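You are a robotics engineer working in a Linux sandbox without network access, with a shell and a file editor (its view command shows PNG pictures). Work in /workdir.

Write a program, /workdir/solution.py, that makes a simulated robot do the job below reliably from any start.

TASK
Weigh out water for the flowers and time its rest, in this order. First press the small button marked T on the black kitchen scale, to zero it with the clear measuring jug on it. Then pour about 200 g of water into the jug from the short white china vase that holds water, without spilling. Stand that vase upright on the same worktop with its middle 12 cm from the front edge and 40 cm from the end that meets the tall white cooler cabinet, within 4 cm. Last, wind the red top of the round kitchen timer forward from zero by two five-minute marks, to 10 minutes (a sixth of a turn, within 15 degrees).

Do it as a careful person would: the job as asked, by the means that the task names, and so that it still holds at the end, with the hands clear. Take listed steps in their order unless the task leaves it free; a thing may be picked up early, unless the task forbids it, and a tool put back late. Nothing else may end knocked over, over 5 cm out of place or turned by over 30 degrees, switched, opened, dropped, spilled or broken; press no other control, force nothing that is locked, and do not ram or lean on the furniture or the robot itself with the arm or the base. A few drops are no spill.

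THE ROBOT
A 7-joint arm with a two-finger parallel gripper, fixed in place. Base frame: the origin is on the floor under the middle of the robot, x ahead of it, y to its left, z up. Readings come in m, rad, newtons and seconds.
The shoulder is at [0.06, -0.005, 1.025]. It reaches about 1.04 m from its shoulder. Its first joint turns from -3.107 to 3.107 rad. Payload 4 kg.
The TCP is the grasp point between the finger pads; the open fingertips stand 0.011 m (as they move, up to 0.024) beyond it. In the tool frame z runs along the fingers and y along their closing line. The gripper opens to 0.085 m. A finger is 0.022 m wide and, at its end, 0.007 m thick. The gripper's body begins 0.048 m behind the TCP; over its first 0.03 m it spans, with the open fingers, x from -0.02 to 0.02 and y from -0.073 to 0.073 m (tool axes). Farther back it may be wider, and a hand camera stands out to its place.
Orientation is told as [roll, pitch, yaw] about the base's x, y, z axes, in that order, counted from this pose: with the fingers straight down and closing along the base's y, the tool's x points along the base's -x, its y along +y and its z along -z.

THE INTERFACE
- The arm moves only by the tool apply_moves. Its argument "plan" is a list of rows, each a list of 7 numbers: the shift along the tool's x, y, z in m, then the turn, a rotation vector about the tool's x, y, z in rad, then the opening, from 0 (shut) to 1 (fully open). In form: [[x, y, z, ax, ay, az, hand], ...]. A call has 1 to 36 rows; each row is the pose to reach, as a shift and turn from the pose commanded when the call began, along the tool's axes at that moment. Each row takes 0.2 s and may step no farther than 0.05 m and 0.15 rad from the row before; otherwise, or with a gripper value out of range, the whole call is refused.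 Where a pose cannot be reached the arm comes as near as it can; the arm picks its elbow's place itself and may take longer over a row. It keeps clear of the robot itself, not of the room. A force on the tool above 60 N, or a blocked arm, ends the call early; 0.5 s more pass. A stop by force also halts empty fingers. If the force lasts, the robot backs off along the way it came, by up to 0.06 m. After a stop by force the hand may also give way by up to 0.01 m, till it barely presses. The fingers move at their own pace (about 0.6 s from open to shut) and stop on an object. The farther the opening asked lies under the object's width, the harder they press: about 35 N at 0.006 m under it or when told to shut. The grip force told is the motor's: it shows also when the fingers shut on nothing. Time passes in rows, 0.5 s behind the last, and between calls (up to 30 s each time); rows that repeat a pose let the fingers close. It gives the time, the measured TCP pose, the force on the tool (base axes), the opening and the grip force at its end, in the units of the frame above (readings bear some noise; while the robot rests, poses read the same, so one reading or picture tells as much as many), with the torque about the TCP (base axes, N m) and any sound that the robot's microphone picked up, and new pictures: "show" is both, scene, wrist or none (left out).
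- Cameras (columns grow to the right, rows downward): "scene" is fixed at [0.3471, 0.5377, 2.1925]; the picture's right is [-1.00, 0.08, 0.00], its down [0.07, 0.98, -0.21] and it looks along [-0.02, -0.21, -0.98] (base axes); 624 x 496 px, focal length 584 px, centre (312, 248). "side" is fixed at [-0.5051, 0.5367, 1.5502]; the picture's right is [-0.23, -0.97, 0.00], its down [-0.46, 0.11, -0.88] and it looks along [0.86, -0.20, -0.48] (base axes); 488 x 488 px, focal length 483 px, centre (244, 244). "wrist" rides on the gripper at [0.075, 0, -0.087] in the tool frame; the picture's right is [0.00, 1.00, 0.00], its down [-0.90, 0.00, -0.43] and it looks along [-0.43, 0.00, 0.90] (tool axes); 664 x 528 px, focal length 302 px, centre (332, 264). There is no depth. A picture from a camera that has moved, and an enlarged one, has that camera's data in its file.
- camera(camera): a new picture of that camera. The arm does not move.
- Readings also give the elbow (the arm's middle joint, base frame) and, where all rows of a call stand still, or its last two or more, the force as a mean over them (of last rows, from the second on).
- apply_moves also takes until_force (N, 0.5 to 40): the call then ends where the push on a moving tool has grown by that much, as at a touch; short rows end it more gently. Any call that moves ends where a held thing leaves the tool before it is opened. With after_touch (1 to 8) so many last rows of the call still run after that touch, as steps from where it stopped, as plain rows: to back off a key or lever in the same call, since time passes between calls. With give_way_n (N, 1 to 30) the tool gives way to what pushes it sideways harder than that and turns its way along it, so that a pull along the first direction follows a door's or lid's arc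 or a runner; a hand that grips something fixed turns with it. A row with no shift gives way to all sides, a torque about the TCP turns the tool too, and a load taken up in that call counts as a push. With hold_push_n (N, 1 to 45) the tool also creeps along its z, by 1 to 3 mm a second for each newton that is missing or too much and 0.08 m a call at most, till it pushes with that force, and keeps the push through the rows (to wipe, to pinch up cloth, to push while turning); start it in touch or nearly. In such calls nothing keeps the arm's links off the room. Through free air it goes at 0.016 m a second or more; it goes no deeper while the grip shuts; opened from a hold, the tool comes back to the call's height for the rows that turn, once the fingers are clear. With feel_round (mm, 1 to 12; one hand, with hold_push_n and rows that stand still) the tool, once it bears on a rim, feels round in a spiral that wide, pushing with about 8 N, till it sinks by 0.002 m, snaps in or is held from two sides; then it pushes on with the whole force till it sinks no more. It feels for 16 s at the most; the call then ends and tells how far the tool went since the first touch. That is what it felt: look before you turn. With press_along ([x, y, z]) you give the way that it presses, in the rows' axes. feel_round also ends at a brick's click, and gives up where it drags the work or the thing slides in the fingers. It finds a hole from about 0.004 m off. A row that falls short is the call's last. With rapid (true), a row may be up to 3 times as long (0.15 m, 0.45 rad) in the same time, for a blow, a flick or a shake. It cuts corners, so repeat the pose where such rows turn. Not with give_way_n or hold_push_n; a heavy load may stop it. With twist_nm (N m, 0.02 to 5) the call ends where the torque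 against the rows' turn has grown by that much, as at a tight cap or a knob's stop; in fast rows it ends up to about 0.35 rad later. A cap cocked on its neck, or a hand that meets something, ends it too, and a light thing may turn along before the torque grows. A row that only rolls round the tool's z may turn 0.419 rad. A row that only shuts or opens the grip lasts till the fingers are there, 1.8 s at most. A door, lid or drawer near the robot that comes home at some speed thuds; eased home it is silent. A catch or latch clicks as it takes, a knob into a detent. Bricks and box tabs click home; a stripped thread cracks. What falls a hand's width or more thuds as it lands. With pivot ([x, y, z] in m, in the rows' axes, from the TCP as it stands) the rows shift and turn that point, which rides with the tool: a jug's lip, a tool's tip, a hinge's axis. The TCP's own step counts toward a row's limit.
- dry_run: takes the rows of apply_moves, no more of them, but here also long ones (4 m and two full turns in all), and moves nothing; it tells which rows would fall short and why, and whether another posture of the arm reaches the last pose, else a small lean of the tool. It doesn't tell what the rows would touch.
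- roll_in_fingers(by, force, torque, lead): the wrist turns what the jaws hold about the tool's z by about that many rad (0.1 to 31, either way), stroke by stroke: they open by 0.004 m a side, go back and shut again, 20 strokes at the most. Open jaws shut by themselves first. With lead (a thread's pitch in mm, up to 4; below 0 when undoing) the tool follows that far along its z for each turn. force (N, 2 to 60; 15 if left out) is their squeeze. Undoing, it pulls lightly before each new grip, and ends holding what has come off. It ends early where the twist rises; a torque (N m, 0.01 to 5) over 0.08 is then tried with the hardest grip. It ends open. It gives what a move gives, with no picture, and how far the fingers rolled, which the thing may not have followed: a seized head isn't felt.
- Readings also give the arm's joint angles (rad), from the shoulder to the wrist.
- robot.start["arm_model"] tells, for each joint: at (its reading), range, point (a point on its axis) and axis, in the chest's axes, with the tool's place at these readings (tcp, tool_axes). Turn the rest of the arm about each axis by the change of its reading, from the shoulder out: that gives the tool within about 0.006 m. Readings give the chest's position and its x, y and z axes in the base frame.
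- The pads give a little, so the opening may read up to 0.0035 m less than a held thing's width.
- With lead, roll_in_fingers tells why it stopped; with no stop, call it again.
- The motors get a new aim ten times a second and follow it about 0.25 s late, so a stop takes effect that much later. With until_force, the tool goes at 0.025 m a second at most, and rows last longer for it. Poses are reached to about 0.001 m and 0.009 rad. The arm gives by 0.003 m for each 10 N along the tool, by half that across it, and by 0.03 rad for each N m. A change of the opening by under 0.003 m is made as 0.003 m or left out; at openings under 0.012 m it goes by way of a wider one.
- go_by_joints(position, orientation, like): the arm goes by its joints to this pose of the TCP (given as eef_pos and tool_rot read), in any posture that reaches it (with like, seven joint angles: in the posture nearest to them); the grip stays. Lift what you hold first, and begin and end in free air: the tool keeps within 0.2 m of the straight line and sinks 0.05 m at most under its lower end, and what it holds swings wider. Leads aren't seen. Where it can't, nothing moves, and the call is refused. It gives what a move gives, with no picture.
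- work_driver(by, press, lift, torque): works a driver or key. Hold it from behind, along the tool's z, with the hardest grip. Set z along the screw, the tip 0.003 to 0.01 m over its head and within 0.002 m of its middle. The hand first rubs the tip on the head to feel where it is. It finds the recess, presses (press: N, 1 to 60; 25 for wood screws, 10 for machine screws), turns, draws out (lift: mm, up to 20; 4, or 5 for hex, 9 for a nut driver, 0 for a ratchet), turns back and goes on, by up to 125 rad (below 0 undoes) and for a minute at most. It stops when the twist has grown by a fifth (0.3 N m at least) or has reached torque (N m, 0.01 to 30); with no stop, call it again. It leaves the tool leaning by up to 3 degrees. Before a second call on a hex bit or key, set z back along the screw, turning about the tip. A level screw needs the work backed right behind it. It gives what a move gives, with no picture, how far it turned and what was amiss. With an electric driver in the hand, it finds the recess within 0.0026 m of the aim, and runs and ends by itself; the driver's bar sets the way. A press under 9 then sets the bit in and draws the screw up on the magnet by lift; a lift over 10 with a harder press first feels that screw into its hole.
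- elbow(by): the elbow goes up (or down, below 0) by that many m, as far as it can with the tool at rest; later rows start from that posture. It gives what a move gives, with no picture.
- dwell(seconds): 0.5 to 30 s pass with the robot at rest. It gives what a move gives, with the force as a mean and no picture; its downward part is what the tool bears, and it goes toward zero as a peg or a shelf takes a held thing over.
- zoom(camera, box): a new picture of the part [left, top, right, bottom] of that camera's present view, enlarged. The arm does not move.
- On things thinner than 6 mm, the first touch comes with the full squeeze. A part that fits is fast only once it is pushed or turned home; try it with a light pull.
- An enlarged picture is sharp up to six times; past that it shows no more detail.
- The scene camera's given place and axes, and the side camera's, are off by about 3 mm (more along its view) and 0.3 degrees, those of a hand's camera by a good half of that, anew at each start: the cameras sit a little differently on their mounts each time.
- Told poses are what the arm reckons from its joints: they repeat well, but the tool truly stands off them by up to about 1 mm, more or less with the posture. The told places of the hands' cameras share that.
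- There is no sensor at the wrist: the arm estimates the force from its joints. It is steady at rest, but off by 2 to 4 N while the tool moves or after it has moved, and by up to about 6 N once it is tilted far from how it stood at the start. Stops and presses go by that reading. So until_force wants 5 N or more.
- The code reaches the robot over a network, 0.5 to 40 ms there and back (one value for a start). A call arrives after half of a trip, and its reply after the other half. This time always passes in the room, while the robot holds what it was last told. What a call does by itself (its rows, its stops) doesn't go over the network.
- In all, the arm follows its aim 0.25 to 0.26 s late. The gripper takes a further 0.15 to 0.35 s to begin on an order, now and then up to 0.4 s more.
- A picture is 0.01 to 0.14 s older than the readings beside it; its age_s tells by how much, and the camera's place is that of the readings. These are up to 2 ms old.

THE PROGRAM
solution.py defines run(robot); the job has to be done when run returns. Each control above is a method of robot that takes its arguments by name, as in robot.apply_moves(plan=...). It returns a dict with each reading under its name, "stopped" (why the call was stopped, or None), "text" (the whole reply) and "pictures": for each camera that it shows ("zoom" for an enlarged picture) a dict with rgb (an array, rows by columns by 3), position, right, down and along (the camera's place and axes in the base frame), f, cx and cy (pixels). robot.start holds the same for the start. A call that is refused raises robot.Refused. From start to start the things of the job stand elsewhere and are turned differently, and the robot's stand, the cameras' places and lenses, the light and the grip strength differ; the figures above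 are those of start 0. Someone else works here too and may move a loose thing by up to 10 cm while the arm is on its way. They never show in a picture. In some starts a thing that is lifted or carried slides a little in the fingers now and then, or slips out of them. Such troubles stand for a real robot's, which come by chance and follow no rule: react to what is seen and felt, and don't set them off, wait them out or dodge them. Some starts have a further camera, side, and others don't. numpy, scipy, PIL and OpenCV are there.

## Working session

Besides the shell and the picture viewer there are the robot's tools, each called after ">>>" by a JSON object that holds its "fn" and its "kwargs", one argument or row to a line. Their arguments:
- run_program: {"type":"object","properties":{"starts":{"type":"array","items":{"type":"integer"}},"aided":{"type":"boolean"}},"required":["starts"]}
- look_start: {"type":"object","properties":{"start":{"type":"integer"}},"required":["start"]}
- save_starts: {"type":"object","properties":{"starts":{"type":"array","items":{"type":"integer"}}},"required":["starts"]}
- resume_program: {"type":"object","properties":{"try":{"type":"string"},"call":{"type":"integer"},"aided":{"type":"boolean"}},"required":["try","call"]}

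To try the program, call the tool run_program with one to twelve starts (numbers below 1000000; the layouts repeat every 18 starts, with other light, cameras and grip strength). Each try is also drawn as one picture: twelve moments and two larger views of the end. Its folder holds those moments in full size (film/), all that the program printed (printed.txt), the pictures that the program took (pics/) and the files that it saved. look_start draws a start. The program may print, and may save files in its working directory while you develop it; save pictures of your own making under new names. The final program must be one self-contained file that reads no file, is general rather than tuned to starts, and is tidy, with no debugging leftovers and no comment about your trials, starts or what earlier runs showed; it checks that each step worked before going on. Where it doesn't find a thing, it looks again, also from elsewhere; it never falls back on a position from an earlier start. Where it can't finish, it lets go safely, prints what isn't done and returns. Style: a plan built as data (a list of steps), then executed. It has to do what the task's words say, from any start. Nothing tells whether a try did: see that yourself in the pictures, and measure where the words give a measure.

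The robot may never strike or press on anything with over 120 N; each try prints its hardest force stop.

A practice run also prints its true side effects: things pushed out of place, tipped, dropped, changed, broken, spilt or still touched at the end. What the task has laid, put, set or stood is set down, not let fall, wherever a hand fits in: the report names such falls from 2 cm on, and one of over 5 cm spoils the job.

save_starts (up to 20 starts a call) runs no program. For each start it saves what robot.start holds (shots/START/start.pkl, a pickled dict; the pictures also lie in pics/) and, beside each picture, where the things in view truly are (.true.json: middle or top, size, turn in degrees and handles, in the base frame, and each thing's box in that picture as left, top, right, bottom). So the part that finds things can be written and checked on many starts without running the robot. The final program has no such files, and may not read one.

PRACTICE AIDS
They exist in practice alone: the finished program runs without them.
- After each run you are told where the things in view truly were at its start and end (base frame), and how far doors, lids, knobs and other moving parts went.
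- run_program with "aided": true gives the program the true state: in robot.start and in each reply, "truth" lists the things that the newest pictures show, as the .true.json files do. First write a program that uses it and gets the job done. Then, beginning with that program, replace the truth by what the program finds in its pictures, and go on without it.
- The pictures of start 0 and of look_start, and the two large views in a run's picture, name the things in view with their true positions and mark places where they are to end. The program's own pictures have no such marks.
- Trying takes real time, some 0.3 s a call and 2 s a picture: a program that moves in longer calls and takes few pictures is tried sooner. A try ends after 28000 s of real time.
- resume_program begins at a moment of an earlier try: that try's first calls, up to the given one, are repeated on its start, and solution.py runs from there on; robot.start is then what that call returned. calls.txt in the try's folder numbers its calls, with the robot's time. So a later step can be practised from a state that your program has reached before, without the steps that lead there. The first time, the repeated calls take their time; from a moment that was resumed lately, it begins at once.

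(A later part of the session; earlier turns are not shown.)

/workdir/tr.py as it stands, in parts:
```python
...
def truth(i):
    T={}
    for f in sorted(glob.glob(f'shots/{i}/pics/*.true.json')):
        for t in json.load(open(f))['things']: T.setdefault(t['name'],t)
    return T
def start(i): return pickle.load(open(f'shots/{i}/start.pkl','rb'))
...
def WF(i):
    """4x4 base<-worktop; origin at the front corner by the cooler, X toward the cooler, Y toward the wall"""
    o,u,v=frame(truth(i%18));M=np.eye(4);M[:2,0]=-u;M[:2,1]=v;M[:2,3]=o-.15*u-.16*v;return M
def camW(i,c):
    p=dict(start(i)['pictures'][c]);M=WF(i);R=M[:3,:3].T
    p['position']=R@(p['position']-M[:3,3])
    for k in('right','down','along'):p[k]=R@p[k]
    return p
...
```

```bash
cd /workdir; cat src/b_plan.py; cat src/d_hand.py
```

```text
# ---------------------------------------------------------------- choosing ways for the arm

class Arm:
    """Kinematics for many postures at once. Like the robot, it follows a way by least joint motion."""

    def __init__(self, start, from_base):
        model = start["arm_model"]
        chest = from_base @ pose(np.array(start["chest axes"]).T, start["chest position"])
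        self.at = np.array(model["at"])
        self.low, self.high = np.array(model["range"]).T
        self.points = carried(chest, model["point"])
        axes = np.array(model["axis"]) @ chest[:3, :3].T
        self.axes = axes / np.linalg.norm(axes, axis=1, keepdims=True)
        self.crosses = np.array([np.cross(np.eye(3), axis) for axis in self.axes])
        tool_axes = Rotation.from_matrix(np.array(model["tool_axes"]).T).as_matrix()
        self.tool = chest @ pose(tool_axes, model["tcp"])
        self.shoulder = self.points[1]

    def forward(self, joints):
        """Tool poses, and the point and axis of every joint."""
        spin, shift = np.tile(np.eye(3), (len(joints), 1, 1)), np.zeros((len(joints), 3))
        points, axes = [], []
        for point, axis, cross, angle in zip(self.points, self.axes, self.crosses, (joints - self.at).T):
            points.append(spin @ point + shift)
            axes.append(spin @ axis)
            angle = angle[:, None, None]
            spin = spin @ (np.eye(3) + np.sin(angle) * cross + (1 - np.cos(angle)) * (cross @ cross))
            shift = points[-1] - spin @ point
        moved = np.tile(SAME, (len(joints), 1, 1))
        moved[:, :3, :3], moved[:, :3, 3] = spin, shift
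        return moved @ self.tool, np.stack(points, 1), np.stack(axes, 1)

    def reach(self, goals, joints, rounds):
        """Joints near the given ones that put the tool at the goals, and whether they do."""
        for left in range(rounds, -1, -1):
            tools, points, axes = self.forward(joints)
            twist = Rotation.from_matrix(goals[:, :3, :3] @ tools[:, :3, :3].swapaxes(1, 2)).as_rotvec()
            error = np.hstack([goals[:, :3, 3] - tools[:, :3, 3], twist])
            if not left:
                return joints, np.linalg.norm(error, axis=1) < 0.003
            effect = np.concatenate([np.cross(axes, tools[:, None, :3, 3] - points), axes], 2)
            square = effect.swapaxes(1, 2) @ effect + 1e-4 * np.eye(6)
            step = (effect @ np.linalg.solve(square, error[..., None]))[..., 0]
            step *= 0.4 / np.maximum(0.4, abs(step).max(1, keepdims=True))
            joints = np.clip(joints + step, self.low, self.high)

    def postures(self, goals, now):
        """Postures with the elbow in various places for each goal, and the goal that each is for."""
        ahead = bearing(np.cross(self.axes[1], Z))
        seeds = []
        for goal in goals:
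            first = np.radians(wrapped(np.degrees(self.at[0]) + bearing(goal[:3, 3] - self.shoulder) - ahead))
            seeds.append([now] + [[first + 0.6 * swing, 0.5 + 0.3 * abs(swing), -swing, 1.3, 0.3 * swing, 1.4, 0]
                                  for swing in (-1.6, -1.0, -0.5, 0, 0.5, 1.0, 1.6)])
        owner = np.repeat(np.arange(len(goals)), len(seeds[0]))
        joints, reached = self.reach(goals[owner], np.concatenate(seeds), 22)
        return joints[reached], owner[reached]

    def balls(self, joints, opening):
        """Middles and radii of balls that cover the arm and the hand."""
        tools, points, axes = self.forward(joints)
        tip = SHUT_TIP - 0.013 * (opening / FULL_OPENING) ** 2
        fingers = [[0, side * (opening / 2 + out), tip - back, radius]
                   for side in (-1, 1) for out, back, radius in ((0.003, 0.01, 0.011), (0.008, 0.035, 0.016))]
        hand = np.vstack([fingers, HAND_BALLS])
        middles = [hand[:, :3] @ tools[:, :3, :3].swapaxes(1, 2) + tools[:, None, :3, 3]]
        radii = list(hand[:, 3])
        for start, end, count, radius in ((1, 3, 5, 0.062), (3, 5, 4, 0.058)):
            middles.append(np.linspace(points[:, start], points[:, end], count + 2, axis=1)[:, 1:-1])
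            radii += [radius] * count
        for joint, radius in ((3, 0.056), (5, 0.049)):
            middles.append(points[:, joint, None] + np.array([[-0.03], [0.03]]) * axes[:, joint, None])
            radii += [radius] * 2
        return np.concatenate(middles, 1), np.array(radii)


def clearance(middles, radii, boxes, posts):
    """Least gap between each set of balls and the boxes and posts."""
    x, y, z = np.moveaxis(middles, -1, 0)
    outsides = [(np.maximum(x0 - x, x - x1), np.maximum(y0 - y, y - y1), np.maximum(z0 - z, z - z1))
                for x0, y0, z0, x1, y1, z1 in boxes]
    outsides += [(np.hypot(x - px, y - py) - radius, np.maximum(foot - z, z - top))
                 for px, py, radius, foot, top in posts]
    gap = np.inf
    for parts in outsides:
        gap = np.minimum(gap, np.sqrt(sum(np.maximum(part, 0) ** 2 for part in parts)))
    return (gap - radii).min(-1)


def sight_gap(middles, radii, eye, point):
    """Least gap between each set of balls and the line of sight from an eye to a point."""
    along = (eye - point) / np.linalg.norm(eye - point)
    offsets = middles - point
    across = offsets - np.maximum(offsets @ along, 0)[..., None] * along
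    return (np.linalg.norm(across, axis=-1) - radii).min(-1)


# A way leads a frame through its keys; the tool rides in that frame at hold. Cost tells how unwelcome it is.
Way = namedtuple("Way", "keys hold cost choice", defaults=(SAME, 0.0, None))


class Planner:
    """Rates ways by how clear they keep of the room, the things and the joints' limits."""

    def __init__(self, start, from_base):
        self.arm = Arm(start, from_base)
        self.posts = dict(FITTING_POSTS)
        for name, (x, y, *size) in ROBOT_POSTS.items():
            self.posts[name] = (*carried(from_base, [x, y, 0])[:2], *size)
        self.random = np.random.default_rng(0)

    def note(self, name, place, radius, top):
        self.posts[name] = (place[0], place[1], radius, 0.0, top)

    def rate(self, joints, ways, opening, ignore=(), vase=False, watch=None, near=0.0):
        """Cost of each way from its joints (infinite where it fails), and the joints at its end.

        With vase, the frame is the carried vase. watch is (camera, points, first key from which on
        the camera has to see those points). A gap under near rules a way out.
        """
        keys, holds = np.array([way.keys for way in ways]), np.array([way.hold for way in ways])
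        boxes = list(FITTING_BOXES.values())
        posts = [post for name, post in self.posts.items() if name not in ignore]
        load = vase_balls()
        gap, load_gap, slack, sight = np.full((4, len(ways)), 1.0)
        fine = np.ones(len(ways), bool)
        samples = [(0, keys[:, 0])]
        for leg in range(keys.shape[1] - 1):
            lengths = np.linalg.norm(keys[:, leg + 1, :3] - keys[:, leg, :3], axis=1) / [0.2, 0.2, 0.2, 0.03]
            count = int(np.clip(np.ceil(lengths.max()), 1, 10))
            samples += [(leg, frames) for frames in blend(keys[:, leg], keys[:, leg + 1], np.arange(1, count + 1) / count)]
        for leg, frames in samples:
            joints, reached = self.arm.reach(frames @ holds, joints, 3)
            fine &= reached
            middles, radii = self.arm.balls(joints, opening)
            gap = np.minimum(gap, clearance(middles, radii, boxes + [WORKTOP_BOX], posts))
            room = np.minimum(joints - self.arm.low, self.arm.high - joints).min(1)
            slack = np.minimum(slack, np.minimum(room, (joints[:, 3] - 0.2) / 2))
            if vase:
                shell = load[:, :3] @ frames[:, :3, :3].swapaxes(1, 2) + frames[:, None, :3, 3]
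                load_gap = np.minimum(load_gap, clearance(shell, load[:, 3], boxes, posts))
                middles, radii = np.concatenate([middles, shell], 1), np.r_[radii, load[:, 3]]
            if watch and leg >= watch[2]:
                for point in watch[1]:
                    sight = np.minimum(sight, sight_gap(middles, radii, watch[0], point))
        cost = (np.array([way.cost for way in ways]) + 8 * np.exp(-gap / 0.012) + 4 * np.exp(-load_gap / 0.01)
                + 3 * np.exp(-slack / 0.08) + 1 - np.tanh(sight / 0.015))
        return np.where(fine & (np.minimum(gap, load_gap) > near) & (slack > 0.01), cost, np.inf), joints

    def starts(self, now, ways, opening, **options):
        """Ways that work, best first, each as (cost, way, posture to begin in, joints at its end)."""
        firsts, owner = self.arm.postures(np.array([way.keys[0] @ way.hold for way in ways]), now)
        if not len(firsts):
            return []
        tried = [ways[k] for k in owner]
        cost, lasts = self.rate(firsts, tried, opening, **options)
        cost += 0.06 * np.linalg.norm(firsts - now, axis=1) + 0.1 * abs(firsts[:, 2])
        return [(cost[k], tried[k], firsts[k], lasts[k]) for k in np.argsort(cost) if np.isfinite(cost[k])]

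    def route(self, now, goal, opening):
        """Postures that lead from now to goal on straight lines of the joints, or None."""
        over_things = (*WORKTOP_BOX[:5], JUG_TOP)
        boxes, posts = [*FITTING_BOXES.values(), over_things], list(self.posts.values())
        vias = now + (goal - now) * self.random.uniform(0.1, 0.9, (240, 1))
        vias += self.random.normal(0, 1, vias.shape) * self.random.uniform(0.05, 0.45, (240, 1))
        vias = np.clip(np.vstack([(now + goal) / 2, vias]), self.arm.low + 0.1, self.arm.high - 0.1)
        gaps = np.array([clearance(*self.arm.balls(end + (vias - end) * share, opening), boxes, posts)
                         for end in (now, goal) for share in np.linspace(0, 1, 12)]).reshape(2, 12, -1)
        wanted = np.minimum(gaps[:, :1] + np.linspace(0, 0.06, 12)[:, None], 0.035)
        lack = np.maximum(wanted - gaps, 0).max((0, 1))
        length = np.linalg.norm(vias - now, axis=1) + np.linalg.norm(goal - vias, axis=1)
        best = np.argmin(length + 150 * lack)
        if lack[best] > 0.015:
            return None
        return [goal] if best == 0 else [vias[best], goal]

    def strides(self, now, goal):
        """The line from now to goal in pieces so short that the tool goes nearly straight in each."""
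        for count in range(1, 9):
            stops = np.linspace(now, goal, count + 1)
            places = self.arm.forward(np.linspace(now, goal, 8 * count + 1))[0][:, :3, 3]
            chords = np.vstack([np.linspace(a, b, 8, endpoint=False) for a, b in zip(places[::8], places[8::8])])
            stray = places[:-1] - chords
            if np.linalg.norm(stray, axis=1).max() < 0.08 and stray[:, 2].min() > -0.02:
                break
        return stops[1:]


# ---------------------------------------------------------------- moving the robot

class Hand:
    """The robot's controls, in the worktop's frame."""

    def __init__(self, robot):
        self.robot = robot
        self.reading = robot.start
        self.opening = FULL_OPENING
        self.use_frame(SAME)

    def use_frame(self, to_base):
        self.to_base, self.from_base = to_base, np.linalg.inv(to_base)
        self.aim = self.tool()

    def tool(self):
        rotation = Rotation.from_euler("xyz", self.reading["tool_rot"]).as_matrix() @ TOOL_AT_ZERO
        return self.from_base @ pose(rotation, self.reading["eef_pos"])

    def joints(self):
        return np.array(self.reading["joint angles"])

    def width(self):
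        return self.reading["grip_width"]

    def upward_force(self):
        return self.reading["ft_force"][2]

    def call(self, control, **arguments):
        try:
            reply = getattr(self.robot, control)(**arguments)
        except self.robot.Refused as refusal:
            raise Trouble(f"{control} was refused: {refusal}") from None
        if "eef_pos" in reply:
            self.reading = reply
        return reply

    def wait(self, seconds):
        self.call("dwell", seconds=seconds)

    def settle(self, goal, reply, touching=False):
        """Takes in how a move ended. Returns whether it ended at a touch."""
        distance, angle = apart(self.tool(), goal)
        self.aim = goal if distance < 0.003 and angle < 1.5 and not reply["stopped"] else self.tool()
        if reply["stopped"]:
            if touching and "as much as was asked" in reply["stopped"]:
                return True
            raise Trouble(f"a move was stopped: {reply['stopped']}")
        if distance > 0.02 or angle > 5:
            raise Trouble("a move fell short")
        return False

    def send(self, poses, **options):
        steps = np.linalg.inv(self.aim) @ np.array(poses)
        turns = Rotation.from_matrix(steps[:, :3, :3]).as_rotvec()
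        rows = np.c_[steps[:, :3, 3], turns, np.full(len(steps), self.opening / FULL_OPENING)]
        reply = self.call("apply_moves", plan=rows.tolist(), **options)
        return self.settle(poses[-1], reply, "until_force" in options)

    def follow(self, keys, hold=SAME, speed=0.12, spin=24, **options):
        """Leads the frame that the tool rides in through the keys, easing in and out of each."""
        frame, legs = self.aim @ np.linalg.inv(hold), []
        for key in keys:
            distance, angle = apart(frame @ hold, key @ hold)
            rows = max(1, int(np.ceil(1.3 * max(distance / speed, angle / spin) / ROW_SECONDS)))
            pieces = int(np.ceil(rows / MAX_ROWS))
            time = np.linspace(0, 1, int(np.ceil(rows / pieces)) + 1)[1:]
            for piece in range(pieces):
                legs.append([part @ hold for part in blend(frame, key, (piece + time ** 2 * (3 - 2 * time)) / pieces)])
            frame = key
        poses = []
        for leg in legs:
            if len(poses) + len(leg) > MAX_ROWS:
                self.send(poses, **options)
                poses = []
            poses += leg
        self.send(poses, **options)

    def feel(self, goal, force, step=0.004):
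        """Goes slowly straight to the goal. Returns whether a touch ended the move."""
        count = int(np.clip(np.ceil(apart(self.aim, goal)[0] / step), 1, MAX_ROWS))
        return self.send(blend(self.aim, goal, np.arange(1, count + 1) / count), until_force=force)

    def grip(self, opening):
        self.opening = opening
        reply = self.call("apply_moves", plan=[[0, 0, 0, 0, 0, 0, opening / FULL_OPENING]])
        self.settle(self.aim, reply)

    def swing(self, goal, posture):
        in_base = self.to_base @ goal
        angles = Rotation.from_matrix(in_base[:3, :3] @ TOOL_AT_ZERO).as_euler("xyz")
        reply = self.call("go_by_joints", position=in_base[:3, 3].tolist(), orientation=angles.tolist(),
                          like=posture.tolist())
        self.settle(goal, reply)

    def view(self, camera):
        return View(self.call("camera", camera=camera)["pictures"][camera], self.from_base)

    def close_up(self, camera, view, point, radius):
        """An enlarged picture round a point, or None if the camera's view does not hold that point."""
        if not view.holds(point):
            return None
        middle, half = view.project(point), max(radius * view.f / view.depth(point), 30)
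        size = view.rgb.shape[1::-1]
        box = np.r_[np.maximum(middle - half, 0), np.minimum(middle + half, size)]
        reply = self.call("zoom", camera=camera, box=[int(side) for side in box])
        return View(reply["pictures"]["zoom"], self.from_base)
```

```bash
cd /workdir; cat tr.py mont.py pm.py mk.sh; cat shots/0/pics/*scene*.true.json | head -150; ls shots/0 shots/0/pics
```

```text
import json,pickle,glob
def truth(i):
    T={}
    for f in sorted(glob.glob(f'shots/{i}/pics/*.true.json')):
        for t in json.load(open(f))['things']: T.setdefault(t['name'],t)
    return T
def start(i): return pickle.load(open(f'shots/{i}/start.pkl','rb'))
if __name__=='__main__':
  for i in range(18):
    T=truth(i);s=start(i)
    print(i,list(s['pictures']),s['eef_pos'],s['tool_rot'],s['chest position'],s['joint angles'], s['pictures']['scene']['position'],s['pictures']['wrist']['f'])
    for n,t in T.items(): print('    ',n[:14],t.get('centre'),t.get('size',''),t.get('yaw',''),t.get('handles',''),t.get('pivot',''),t.get('now',''))
import numpy as np
def frame(T):
    """worktop frame: origin front corner at the cooler; u along the front away from cooler, v toward wall"""
    sc=T['kitchen scale'];a=np.radians(sc['yaw'])
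    ex=np.array([np.cos(a),np.sin(a)]);ey=np.array([-np.sin(a),np.cos(a)])
    return np.array(sc['centre'][:2]),-ex,ey
def frame(T):
    if 'kitchen scale' in T:
        sc=T['kitchen scale'];a=np.radians(sc['yaw']);c=np.array(sc['centre'][:2])
    else:
        sc=T['measuring jug'];a=np.radians(sc['yaw']-180);c=None
    ex=np.array([np.cos(a),np.sin(a)]);ey=np.array([-np.sin(a),np.cos(a)])
    if c is None: c=np.array(sc['centre'][:2])+.015*ex-.018*ey
    return c,-ex,ey
def WF(i):
    """4x4 base<-worktop; origin at the front corner by the cooler, X toward the cooler, Y toward the wall"""
    o,u,v=frame(truth(i%18));M=np.eye(4);M[:2,0]=-u;M[:2,1]=v;M[:2,3]=o-.15*u-.16*v;return M
def camW(i,c):
    p=dict(start(i)['pictures'][c]);M=WF(i);R=M[:3,:3].T
    p['position']=R@(p['position']-M[:3,3])
    for k in('right','down','along'):p[k]=R@p[k]
    return p
def proj(p,P):
    d=np.array(P,float)-p['position'];z=d@p['along'];return np.stack([p['cx']+p['f']*(d@p['right'])/z,p['cy']+p['f']*(d@p['down'])/z],-1)
def ray(p,u,v):
    d=p['along']+(u-p['cx'])/p['f']*p['right']+(v-p['cy'])/p['f']*p['down'];return d/np.linalg.norm(d)
def tri(obs):
    A=np.zeros((3,3));b=np.zeros(3)
    for i,c,u,v in obs:
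        p=camW(i,c);d=ray(p,u,v);Q=np.eye(3)-np.outer(d,d);A+=Q;b+=Q@p['position']
    X=np.linalg.solve(A,b);return X.round(3),[np.linalg.norm(proj(camW(i,c),X)-[u,v]).round(1) for i,c,u,v in obs]
import pickle,sys,numpy as np,cv2
def mont(ims,cols,w=None,labels=None):
    h=max(i.shape[0] for i in ims);ww=max(i.shape[1] for i in ims)
    rows=(len(ims)+cols-1)//cols
    M=np.zeros((rows*h,cols*ww,3),np.uint8)
    for k,i in enumerate(ims):
        i=np.ascontiguousarray(i).copy()
        if i.ndim==2:i=np.dstack([i]*3)
        if labels: cv2.putText(i,str(labels[k]),(5,20),0,0.7,(255,255,0),2)
        M[k//cols*h:k//cols*h+i.shape[0],k%cols*ww:k%cols*ww+i.shape[1]]=i
    if w: M=cv2.resize(M,(w,int(M.shape[0]*w/M.shape[1])),interpolation=cv2.INTER_AREA)
    return M
def save(n,M): cv2.imwrite(n,M[...,::-1])
if __name__=='__main__':
    S=[pickle.load(open(f'shots/{i}/start.pkl','rb')) for i in range(18)]
    for c in ['scene','side','wrist']:
        for h in (0,1):
            ids=[i for i in range(9*h,9*h+9) if c in S[i]['pictures']]
            save(f'v/m_{c}{h}.png',mont([S[i]['pictures'][c]['rgb'] for i in ids],3,labels=ids))
import glob,cv2,sys,os
from mont import *
r=sys.argv[1];a=int(sys.argv[2]) if len(sys.argv)>2 else 1;b=int(sys.argv[3]) if len(sys.argv)>3 else 999
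cols=int(sys.argv[4]) if len(sys.argv)>4 else 4
fs=[f for f in sorted(glob.glob(f'runs/{r}/pics/*.png')) if a<=int(os.path.basename(f)[:3])<=b]
save('v/a.png',mont([cv2.imread(f)[...,::-1] for f in fs],cols,w=min(1800,cols*600),labels=[os.path.basename(f)[:-4] for f in fs]))
#!/bin/bash
# mk.sh start files...
s=$1; shift
python3 - $s <<'P' > /tmp/st.py
import pickle,sys,json,glob
i=sys.argv[1]
s=pickle.load(open(f'/workdir/shots/{i}/start.pkl','rb'))
for p in s['pictures'].values():
    import numpy as np
    p['rgb']=np.zeros(p['rgb'].shape[:2]+(0,),np.uint8)
s['truth']=[t for f in glob.glob(f'/workdir/shots/{i}/pics/*.true.json') for t in json.load(open(f))['things']]
print('ST='+repr(pickle.dumps(s)))
P
cat /tmp/st.py "$@" > /workdir/solution.py
{"time_s": 0.0, "things": [{"name": "kitchen scale tare button", "centre": [0.544, 0.098, 0.929], "handles": [[0.544, 0.098, 0.931]], "moves": "slides", "axis": [0.0, 0.0, -1.0], "now": -0.0, "shut_open": [0.0, 0.002], "box": [207, 179, 215, 187]}, {"name": "china posy vase", "centre": [0.285, 0.438, 0.99], "size": [0.096, 0.094, 0.16], "yaw": -177.0, "tilt": 0, "foot_top_z": [0.91, 1.07], "box": [315, 293, 365, 343]}, {"name": "measuring jug", "centre": [0.568, 0.221, 1.0], "size": [0.173, 0.12, 0.145], "yaw": 135.0, "tilt": 0, "foot_top_z": [0.928, 1.073], "handles": [[0.511, 0.278, 1.008]], "box": [154, 186, 230, 259]}, {"name": "dial", "centre": [0.211, 0.661, 0.958], "moves": "turns", "axis": [0.0, 0.0, -1.0], "pivot": [0.211, 0.661, 0.949], "now": 0.0, "shut_open": [0.0, 355.0], "box": [368, 413, 399, 446]}, {"name": "kitchen scale", "centre": [0.566, 0.198, 0.919], "size": [0.17, 0.22, 0.018], "yaw": -45.0, "tilt": 0, "foot_top_z": [0.91, 0.928], "box": [146, 171, 261, 284]}, {"name": "flower cooler door", "centre": [0.824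, -0.261, 0.956], "handles": [[0.596, -0.132, 1.08]], "moves": "turns", "axis": [0.0, 0.0, 1.0], "pivot": [1.03, -0.467, 0.955], "now": 0.0, "shut_open": [0.0, 112.0], "box": [77, 0, 197, 162]}]}shots/0:
pics
start.pkl

shots/0/pics:
000_scene.json
000_scene.png
000_scene.true.json
000_side.json
000_side.png
000_side.true.json
000_wrist.json
000_wrist.png
000_wrist.true.json
```

View /workdir/start0/pics/000_scene.png

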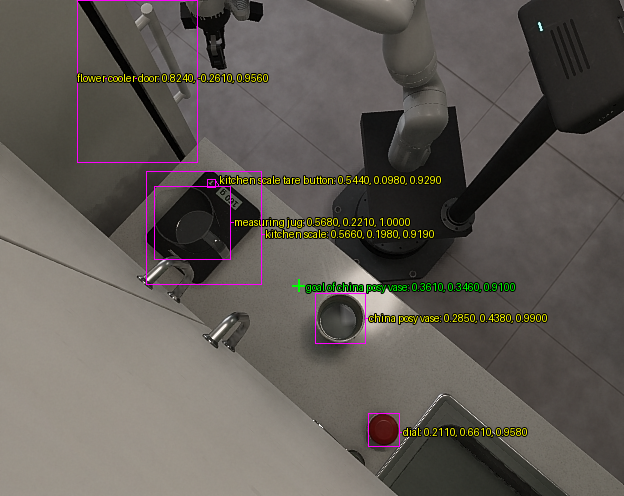

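```bash
cd /workdir; ls v; python3 -c "
from tr import *
for i in range(18):
    T=truth(i);M=np.linalg.inv(WF(i));s=start(i)
    def w(n):
        return (M@np.r_[T[n]['centre'],1])[:3].round(3) if n in T else None
    print(i,list(s['pictures']),'vase',w('china posy vase'),'dial',w('dial'),'cam',camW(i,'scene')['position'].round(2),camW(i,'scene')['along'].round(2),'tcp',(M@np.r_[s['eef_pos'],1])[:3].round(2), [n for n in T])
print(start(0).keys()); print(start(0)['text'])
"
```

```text
a.png
b.png
m_scene0.png
m_scene1.png
m_side0.png
m_side1.png
m_wrist0.png
m_wrist1.png
0 ['scene', 'wrist', 'side'] vase [-0.518  0.131  0.99 ] dial [-0.728  0.236  0.958] cam [-0.54  0.25  2.19] [ 0.14 -0.16 -0.98] tcp [ 0.02 -0.13  1.13] ['kitchen scale tare button', 'china posy vase', 'measuring jug', 'dial', 'kitchen scale', 'flower cooler door']
1 ['scene', 'wrist', 'side'] vase [-0.523  0.206  0.99 ] dial [-0.653  0.077  0.958] cam [-0.59  0.06  2.18] [ 0.2  -0.03 -0.98] tcp [-0.12  0.07  1.13] ['kitchen scale tare button', 'china posy vase', 'measuring jug', 'right sink unit worktop', 'dial', 'kitchen scale', 'kettle lid', 'kettle', 'top sink unit drawer']
2 ['scene', 'wrist', 'side'] vase [-0.528  0.243  0.99 ] dial [-0.665  0.133  0.958] cam [-0.62  0.18  2.19] [ 0.23 -0.14 -0.96] tcp [-0.13 -0.02  1.13] ['kitchen scale tare button', 'china posy vase', 'measuring jug', 'right sink unit worktop', 'dial', 'kitchen scale']
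3 ['scene', 'wrist', 'side'] vase [-0.54   0.157  0.99 ] dial [-0.747  0.405  0.958] cam [-0.03  0.06  2.14] [-0.34 -0.   -0.94] tcp [-0.14  0.03  1.13] ['kitchen scale tare button', 'china posy vase', 'measuring jug', 'right sink unit worktop', 'dial', 'kitchen scale', 'kettle lid', 'kettle', 'top sink unit drawer']
4 ['scene', 'wrist', 'side'] vase [-0.509  0.124  0.99 ] dial [-0.656  0.209  0.958] cam [-0.57  0.23  2.2 ] [ 0.15 -0.13 -0.98] tcp [-0.12  0.02  1.13] ['kitchen scale tare button', 'china posy vase', 'measuring jug', 'right sink unit worktop', 'dial', 'kitchen scale', 'kettle lid']
5 ['scene', 'wrist', 'side'] vase [-0.504  0.117  0.99 ] dial [-0.686  0.111  0.958] cam [-0.63  0.11  2.18] [ 0.22 -0.08 -0.97] tcp [-0.01 -0.18  1.13] ['kitchen scale tare button', 'china posy vase', 'measuring jug', 'right sink unit worktop', 'dial', 'kitchen scale', 'flower cooler door']
6 ['scene', 'wrist', 'side'] vase [-0.513  0.176  0.99 ] dial [-0.702  0.249  0.958] cam [-0.15  0.11  2.18] [-0.2  -0.06 -0.98] tcp [-0.22 -0.09  1.13] ['kitchen scale tare button', 'china posy vase', 'measuring jug', 'right sink unit worktop', 'dial', 'kitchen scale']
7 ['scene', 'wrist', 'side'] vase [-0.523  0.159  0.99 ] dial [-0.717  0.208  0.958] cam [-0.78  0.1   2.13] [ 0.36 -0.03 -0.93] tcp [-0.36 -0.01  1.13] ['kitchen scale tare button', 'china posy vase', 'measuring jug', 'right sink unit worktop', 'dial', 'kitchen scale', 'top sink unit drawer', 'lid']
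8 ['scene', 'wrist', 'side'] vase [-0.516  0.176  0.99 ] dial [-0.392  0.269  0.958] cam [-0.14  0.25  2.19] [-0.14 -0.17 -0.98] tcp [-0.07 -0.03  1.13] ['kitchen scale tare button', 'china posy vase', 'measuring jug', 'right sink unit worktop', 'dial', 'kitchen scale']
9 ['scene', 'wrist', 'side'] vase [-0.528  0.277  0.99 ] dial [-0.372  0.243  0.958] cam [-0.42 -0.07  2.17] [ 0.07  0.16 -0.98] tcp [-0.2  -0.12  1.13] ['kitchen scale tare button', 'china posy vase', 'measuring jug', 'right sink unit worktop', 'dial', 'kitchen scale', 'kitchen timer']
10 ['scene', 'wrist', 'side'] vase [-0.503  0.123  0.99 ] dial [-0.34   0.309  0.958] cam [-0.31 -0.16  2.13] [-0.05  0.24 -0.97] tcp [ 0.08 -0.19  1.13] ['kitchen scale tare button', 'china posy vase', 'measuring jug', 'right sink unit worktop', 'dial', 'flower cooler door']
11 ['scene', 'wrist', 'side'] vase [-0.518  0.152  0.99 ] dial [-0.657  0.139  0.958] cam [-0.63  0.26  2.18] [ 0.24 -0.2  -0.95] tcp [-0.12  0.02  1.13] ['kitchen scale tare button', 'china posy vase', 'measuring jug', 'right sink unit worktop', 'dial', 'kitchen scale', 'kettle lid']
12 ['scene', 'wrist', 'side'] vase [-0.528  0.233  0.99 ] dial [-0.661  0.211  0.958] cam [0.03 0.18 2.13] [-0.34 -0.01 -0.94] tcp [-0.77 -0.05  1.13] ['kitchen scale tare button', 'china posy vase', 'measuring jug', 'right sink unit worktop', 'dial', 'kitchen timer', 'teaspoon']
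13 ['scene', 'wrist', 'side'] vase [-0.566  0.171  0.99 ] dial [-0.315  0.308  0.958] cam [-0.74  0.03  2.13] [ 0.34  0.02 -0.94] tcp [-0.07  0.02  1.13] ['kitchen scale tare button', 'china posy vase', 'measuring jug', 'right sink unit worktop', 'dial', 'kitchen scale', 'kitchen timer']
14 ['scene', 'wrist', 'side'] vase [-0.509  0.118  0.99 ] dial [-0.488  0.5    0.958] cam [-0.46 -0.19  2.24] [ 0.07  0.27 -0.96] tcp [-0.32 -0.38  1.13] ['kitchen scale tare button', 'china posy vase', 'measuring jug', 'right sink unit worktop', 'dial']
15 ['scene', 'wrist', 'side'] vase [-0.541  0.176  0.99 ] dial [-0.726  0.429  0.958] cam [-0.24 -0.09  2.15] [-0.13  0.21 -0.97] tcp [ 0.02 -0.12  1.13] ['kitchen scale tare button', 'china posy vase', 'measuring jug', 'right sink unit worktop', 'dial', 'kitchen scale', 'flower cooler door']
16 ['scene', 'wrist', 'side'] vase [-0.513  0.131  0.99 ] dial [-0.548  0.326  0.958] cam [-0.75  0.13  2.14] [ 0.34 -0.04 -0.94] tcp [-0.36  0.04  1.13] ['kitchen scale tare button', 'china posy vase', 'measuring jug', 'right sink unit worktop', 'dial', 'kitchen scale', 'kitchen timer', 'top sink unit drawer', 'lid', 'flower food tin']
17 ['scene', 'wrist', 'side'] vase [-0.537  0.165  0.99 ] dial [-0.683  0.116  0.958] cam [-0.51  0.07  2.19] [ 0.11 -0.03 -0.99] tcp [ 0.02 -0.13  1.13] ['kitchen scale tare button', 'china posy vase', 'measuring jug', 'right sink unit worktop', 'dial', 'kitchen scale', 'flower cooler door']
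dict_keys(['stopped', 'text', 'time_s', 'eef_pos', 'tool_rot', 'ft_force', 'wrist_torque', 'grip_width', 'gripper_force', 'joint angles', 'elbow', 'chest position', 'chest axes', 'pictures', 'arm_model'])
time_s: 0.0
eef_pos: [0.4826, -0.1244, 1.1294]
tool_rot: [0.0, 0.0, 0.0]
ft_force: [0.0, 0.0, 0.0]
wrist_torque: [0.0, 0.0, 0.0]
grip_width: 0.0853
gripper_force: 0.0
joint angles: [-0.024, 0.309, 0.396, 1.236, -0.117, 1.618, -2.744]
elbow: [0.19, -0.009, 1.4253]
chest position: [-0.0001, 0.0, 1.0249]
chest axes: [[1.0, 0.0, 0.0], [0.0, 1.0, 0.0], [0.0, 0.0, 1.0]]
```

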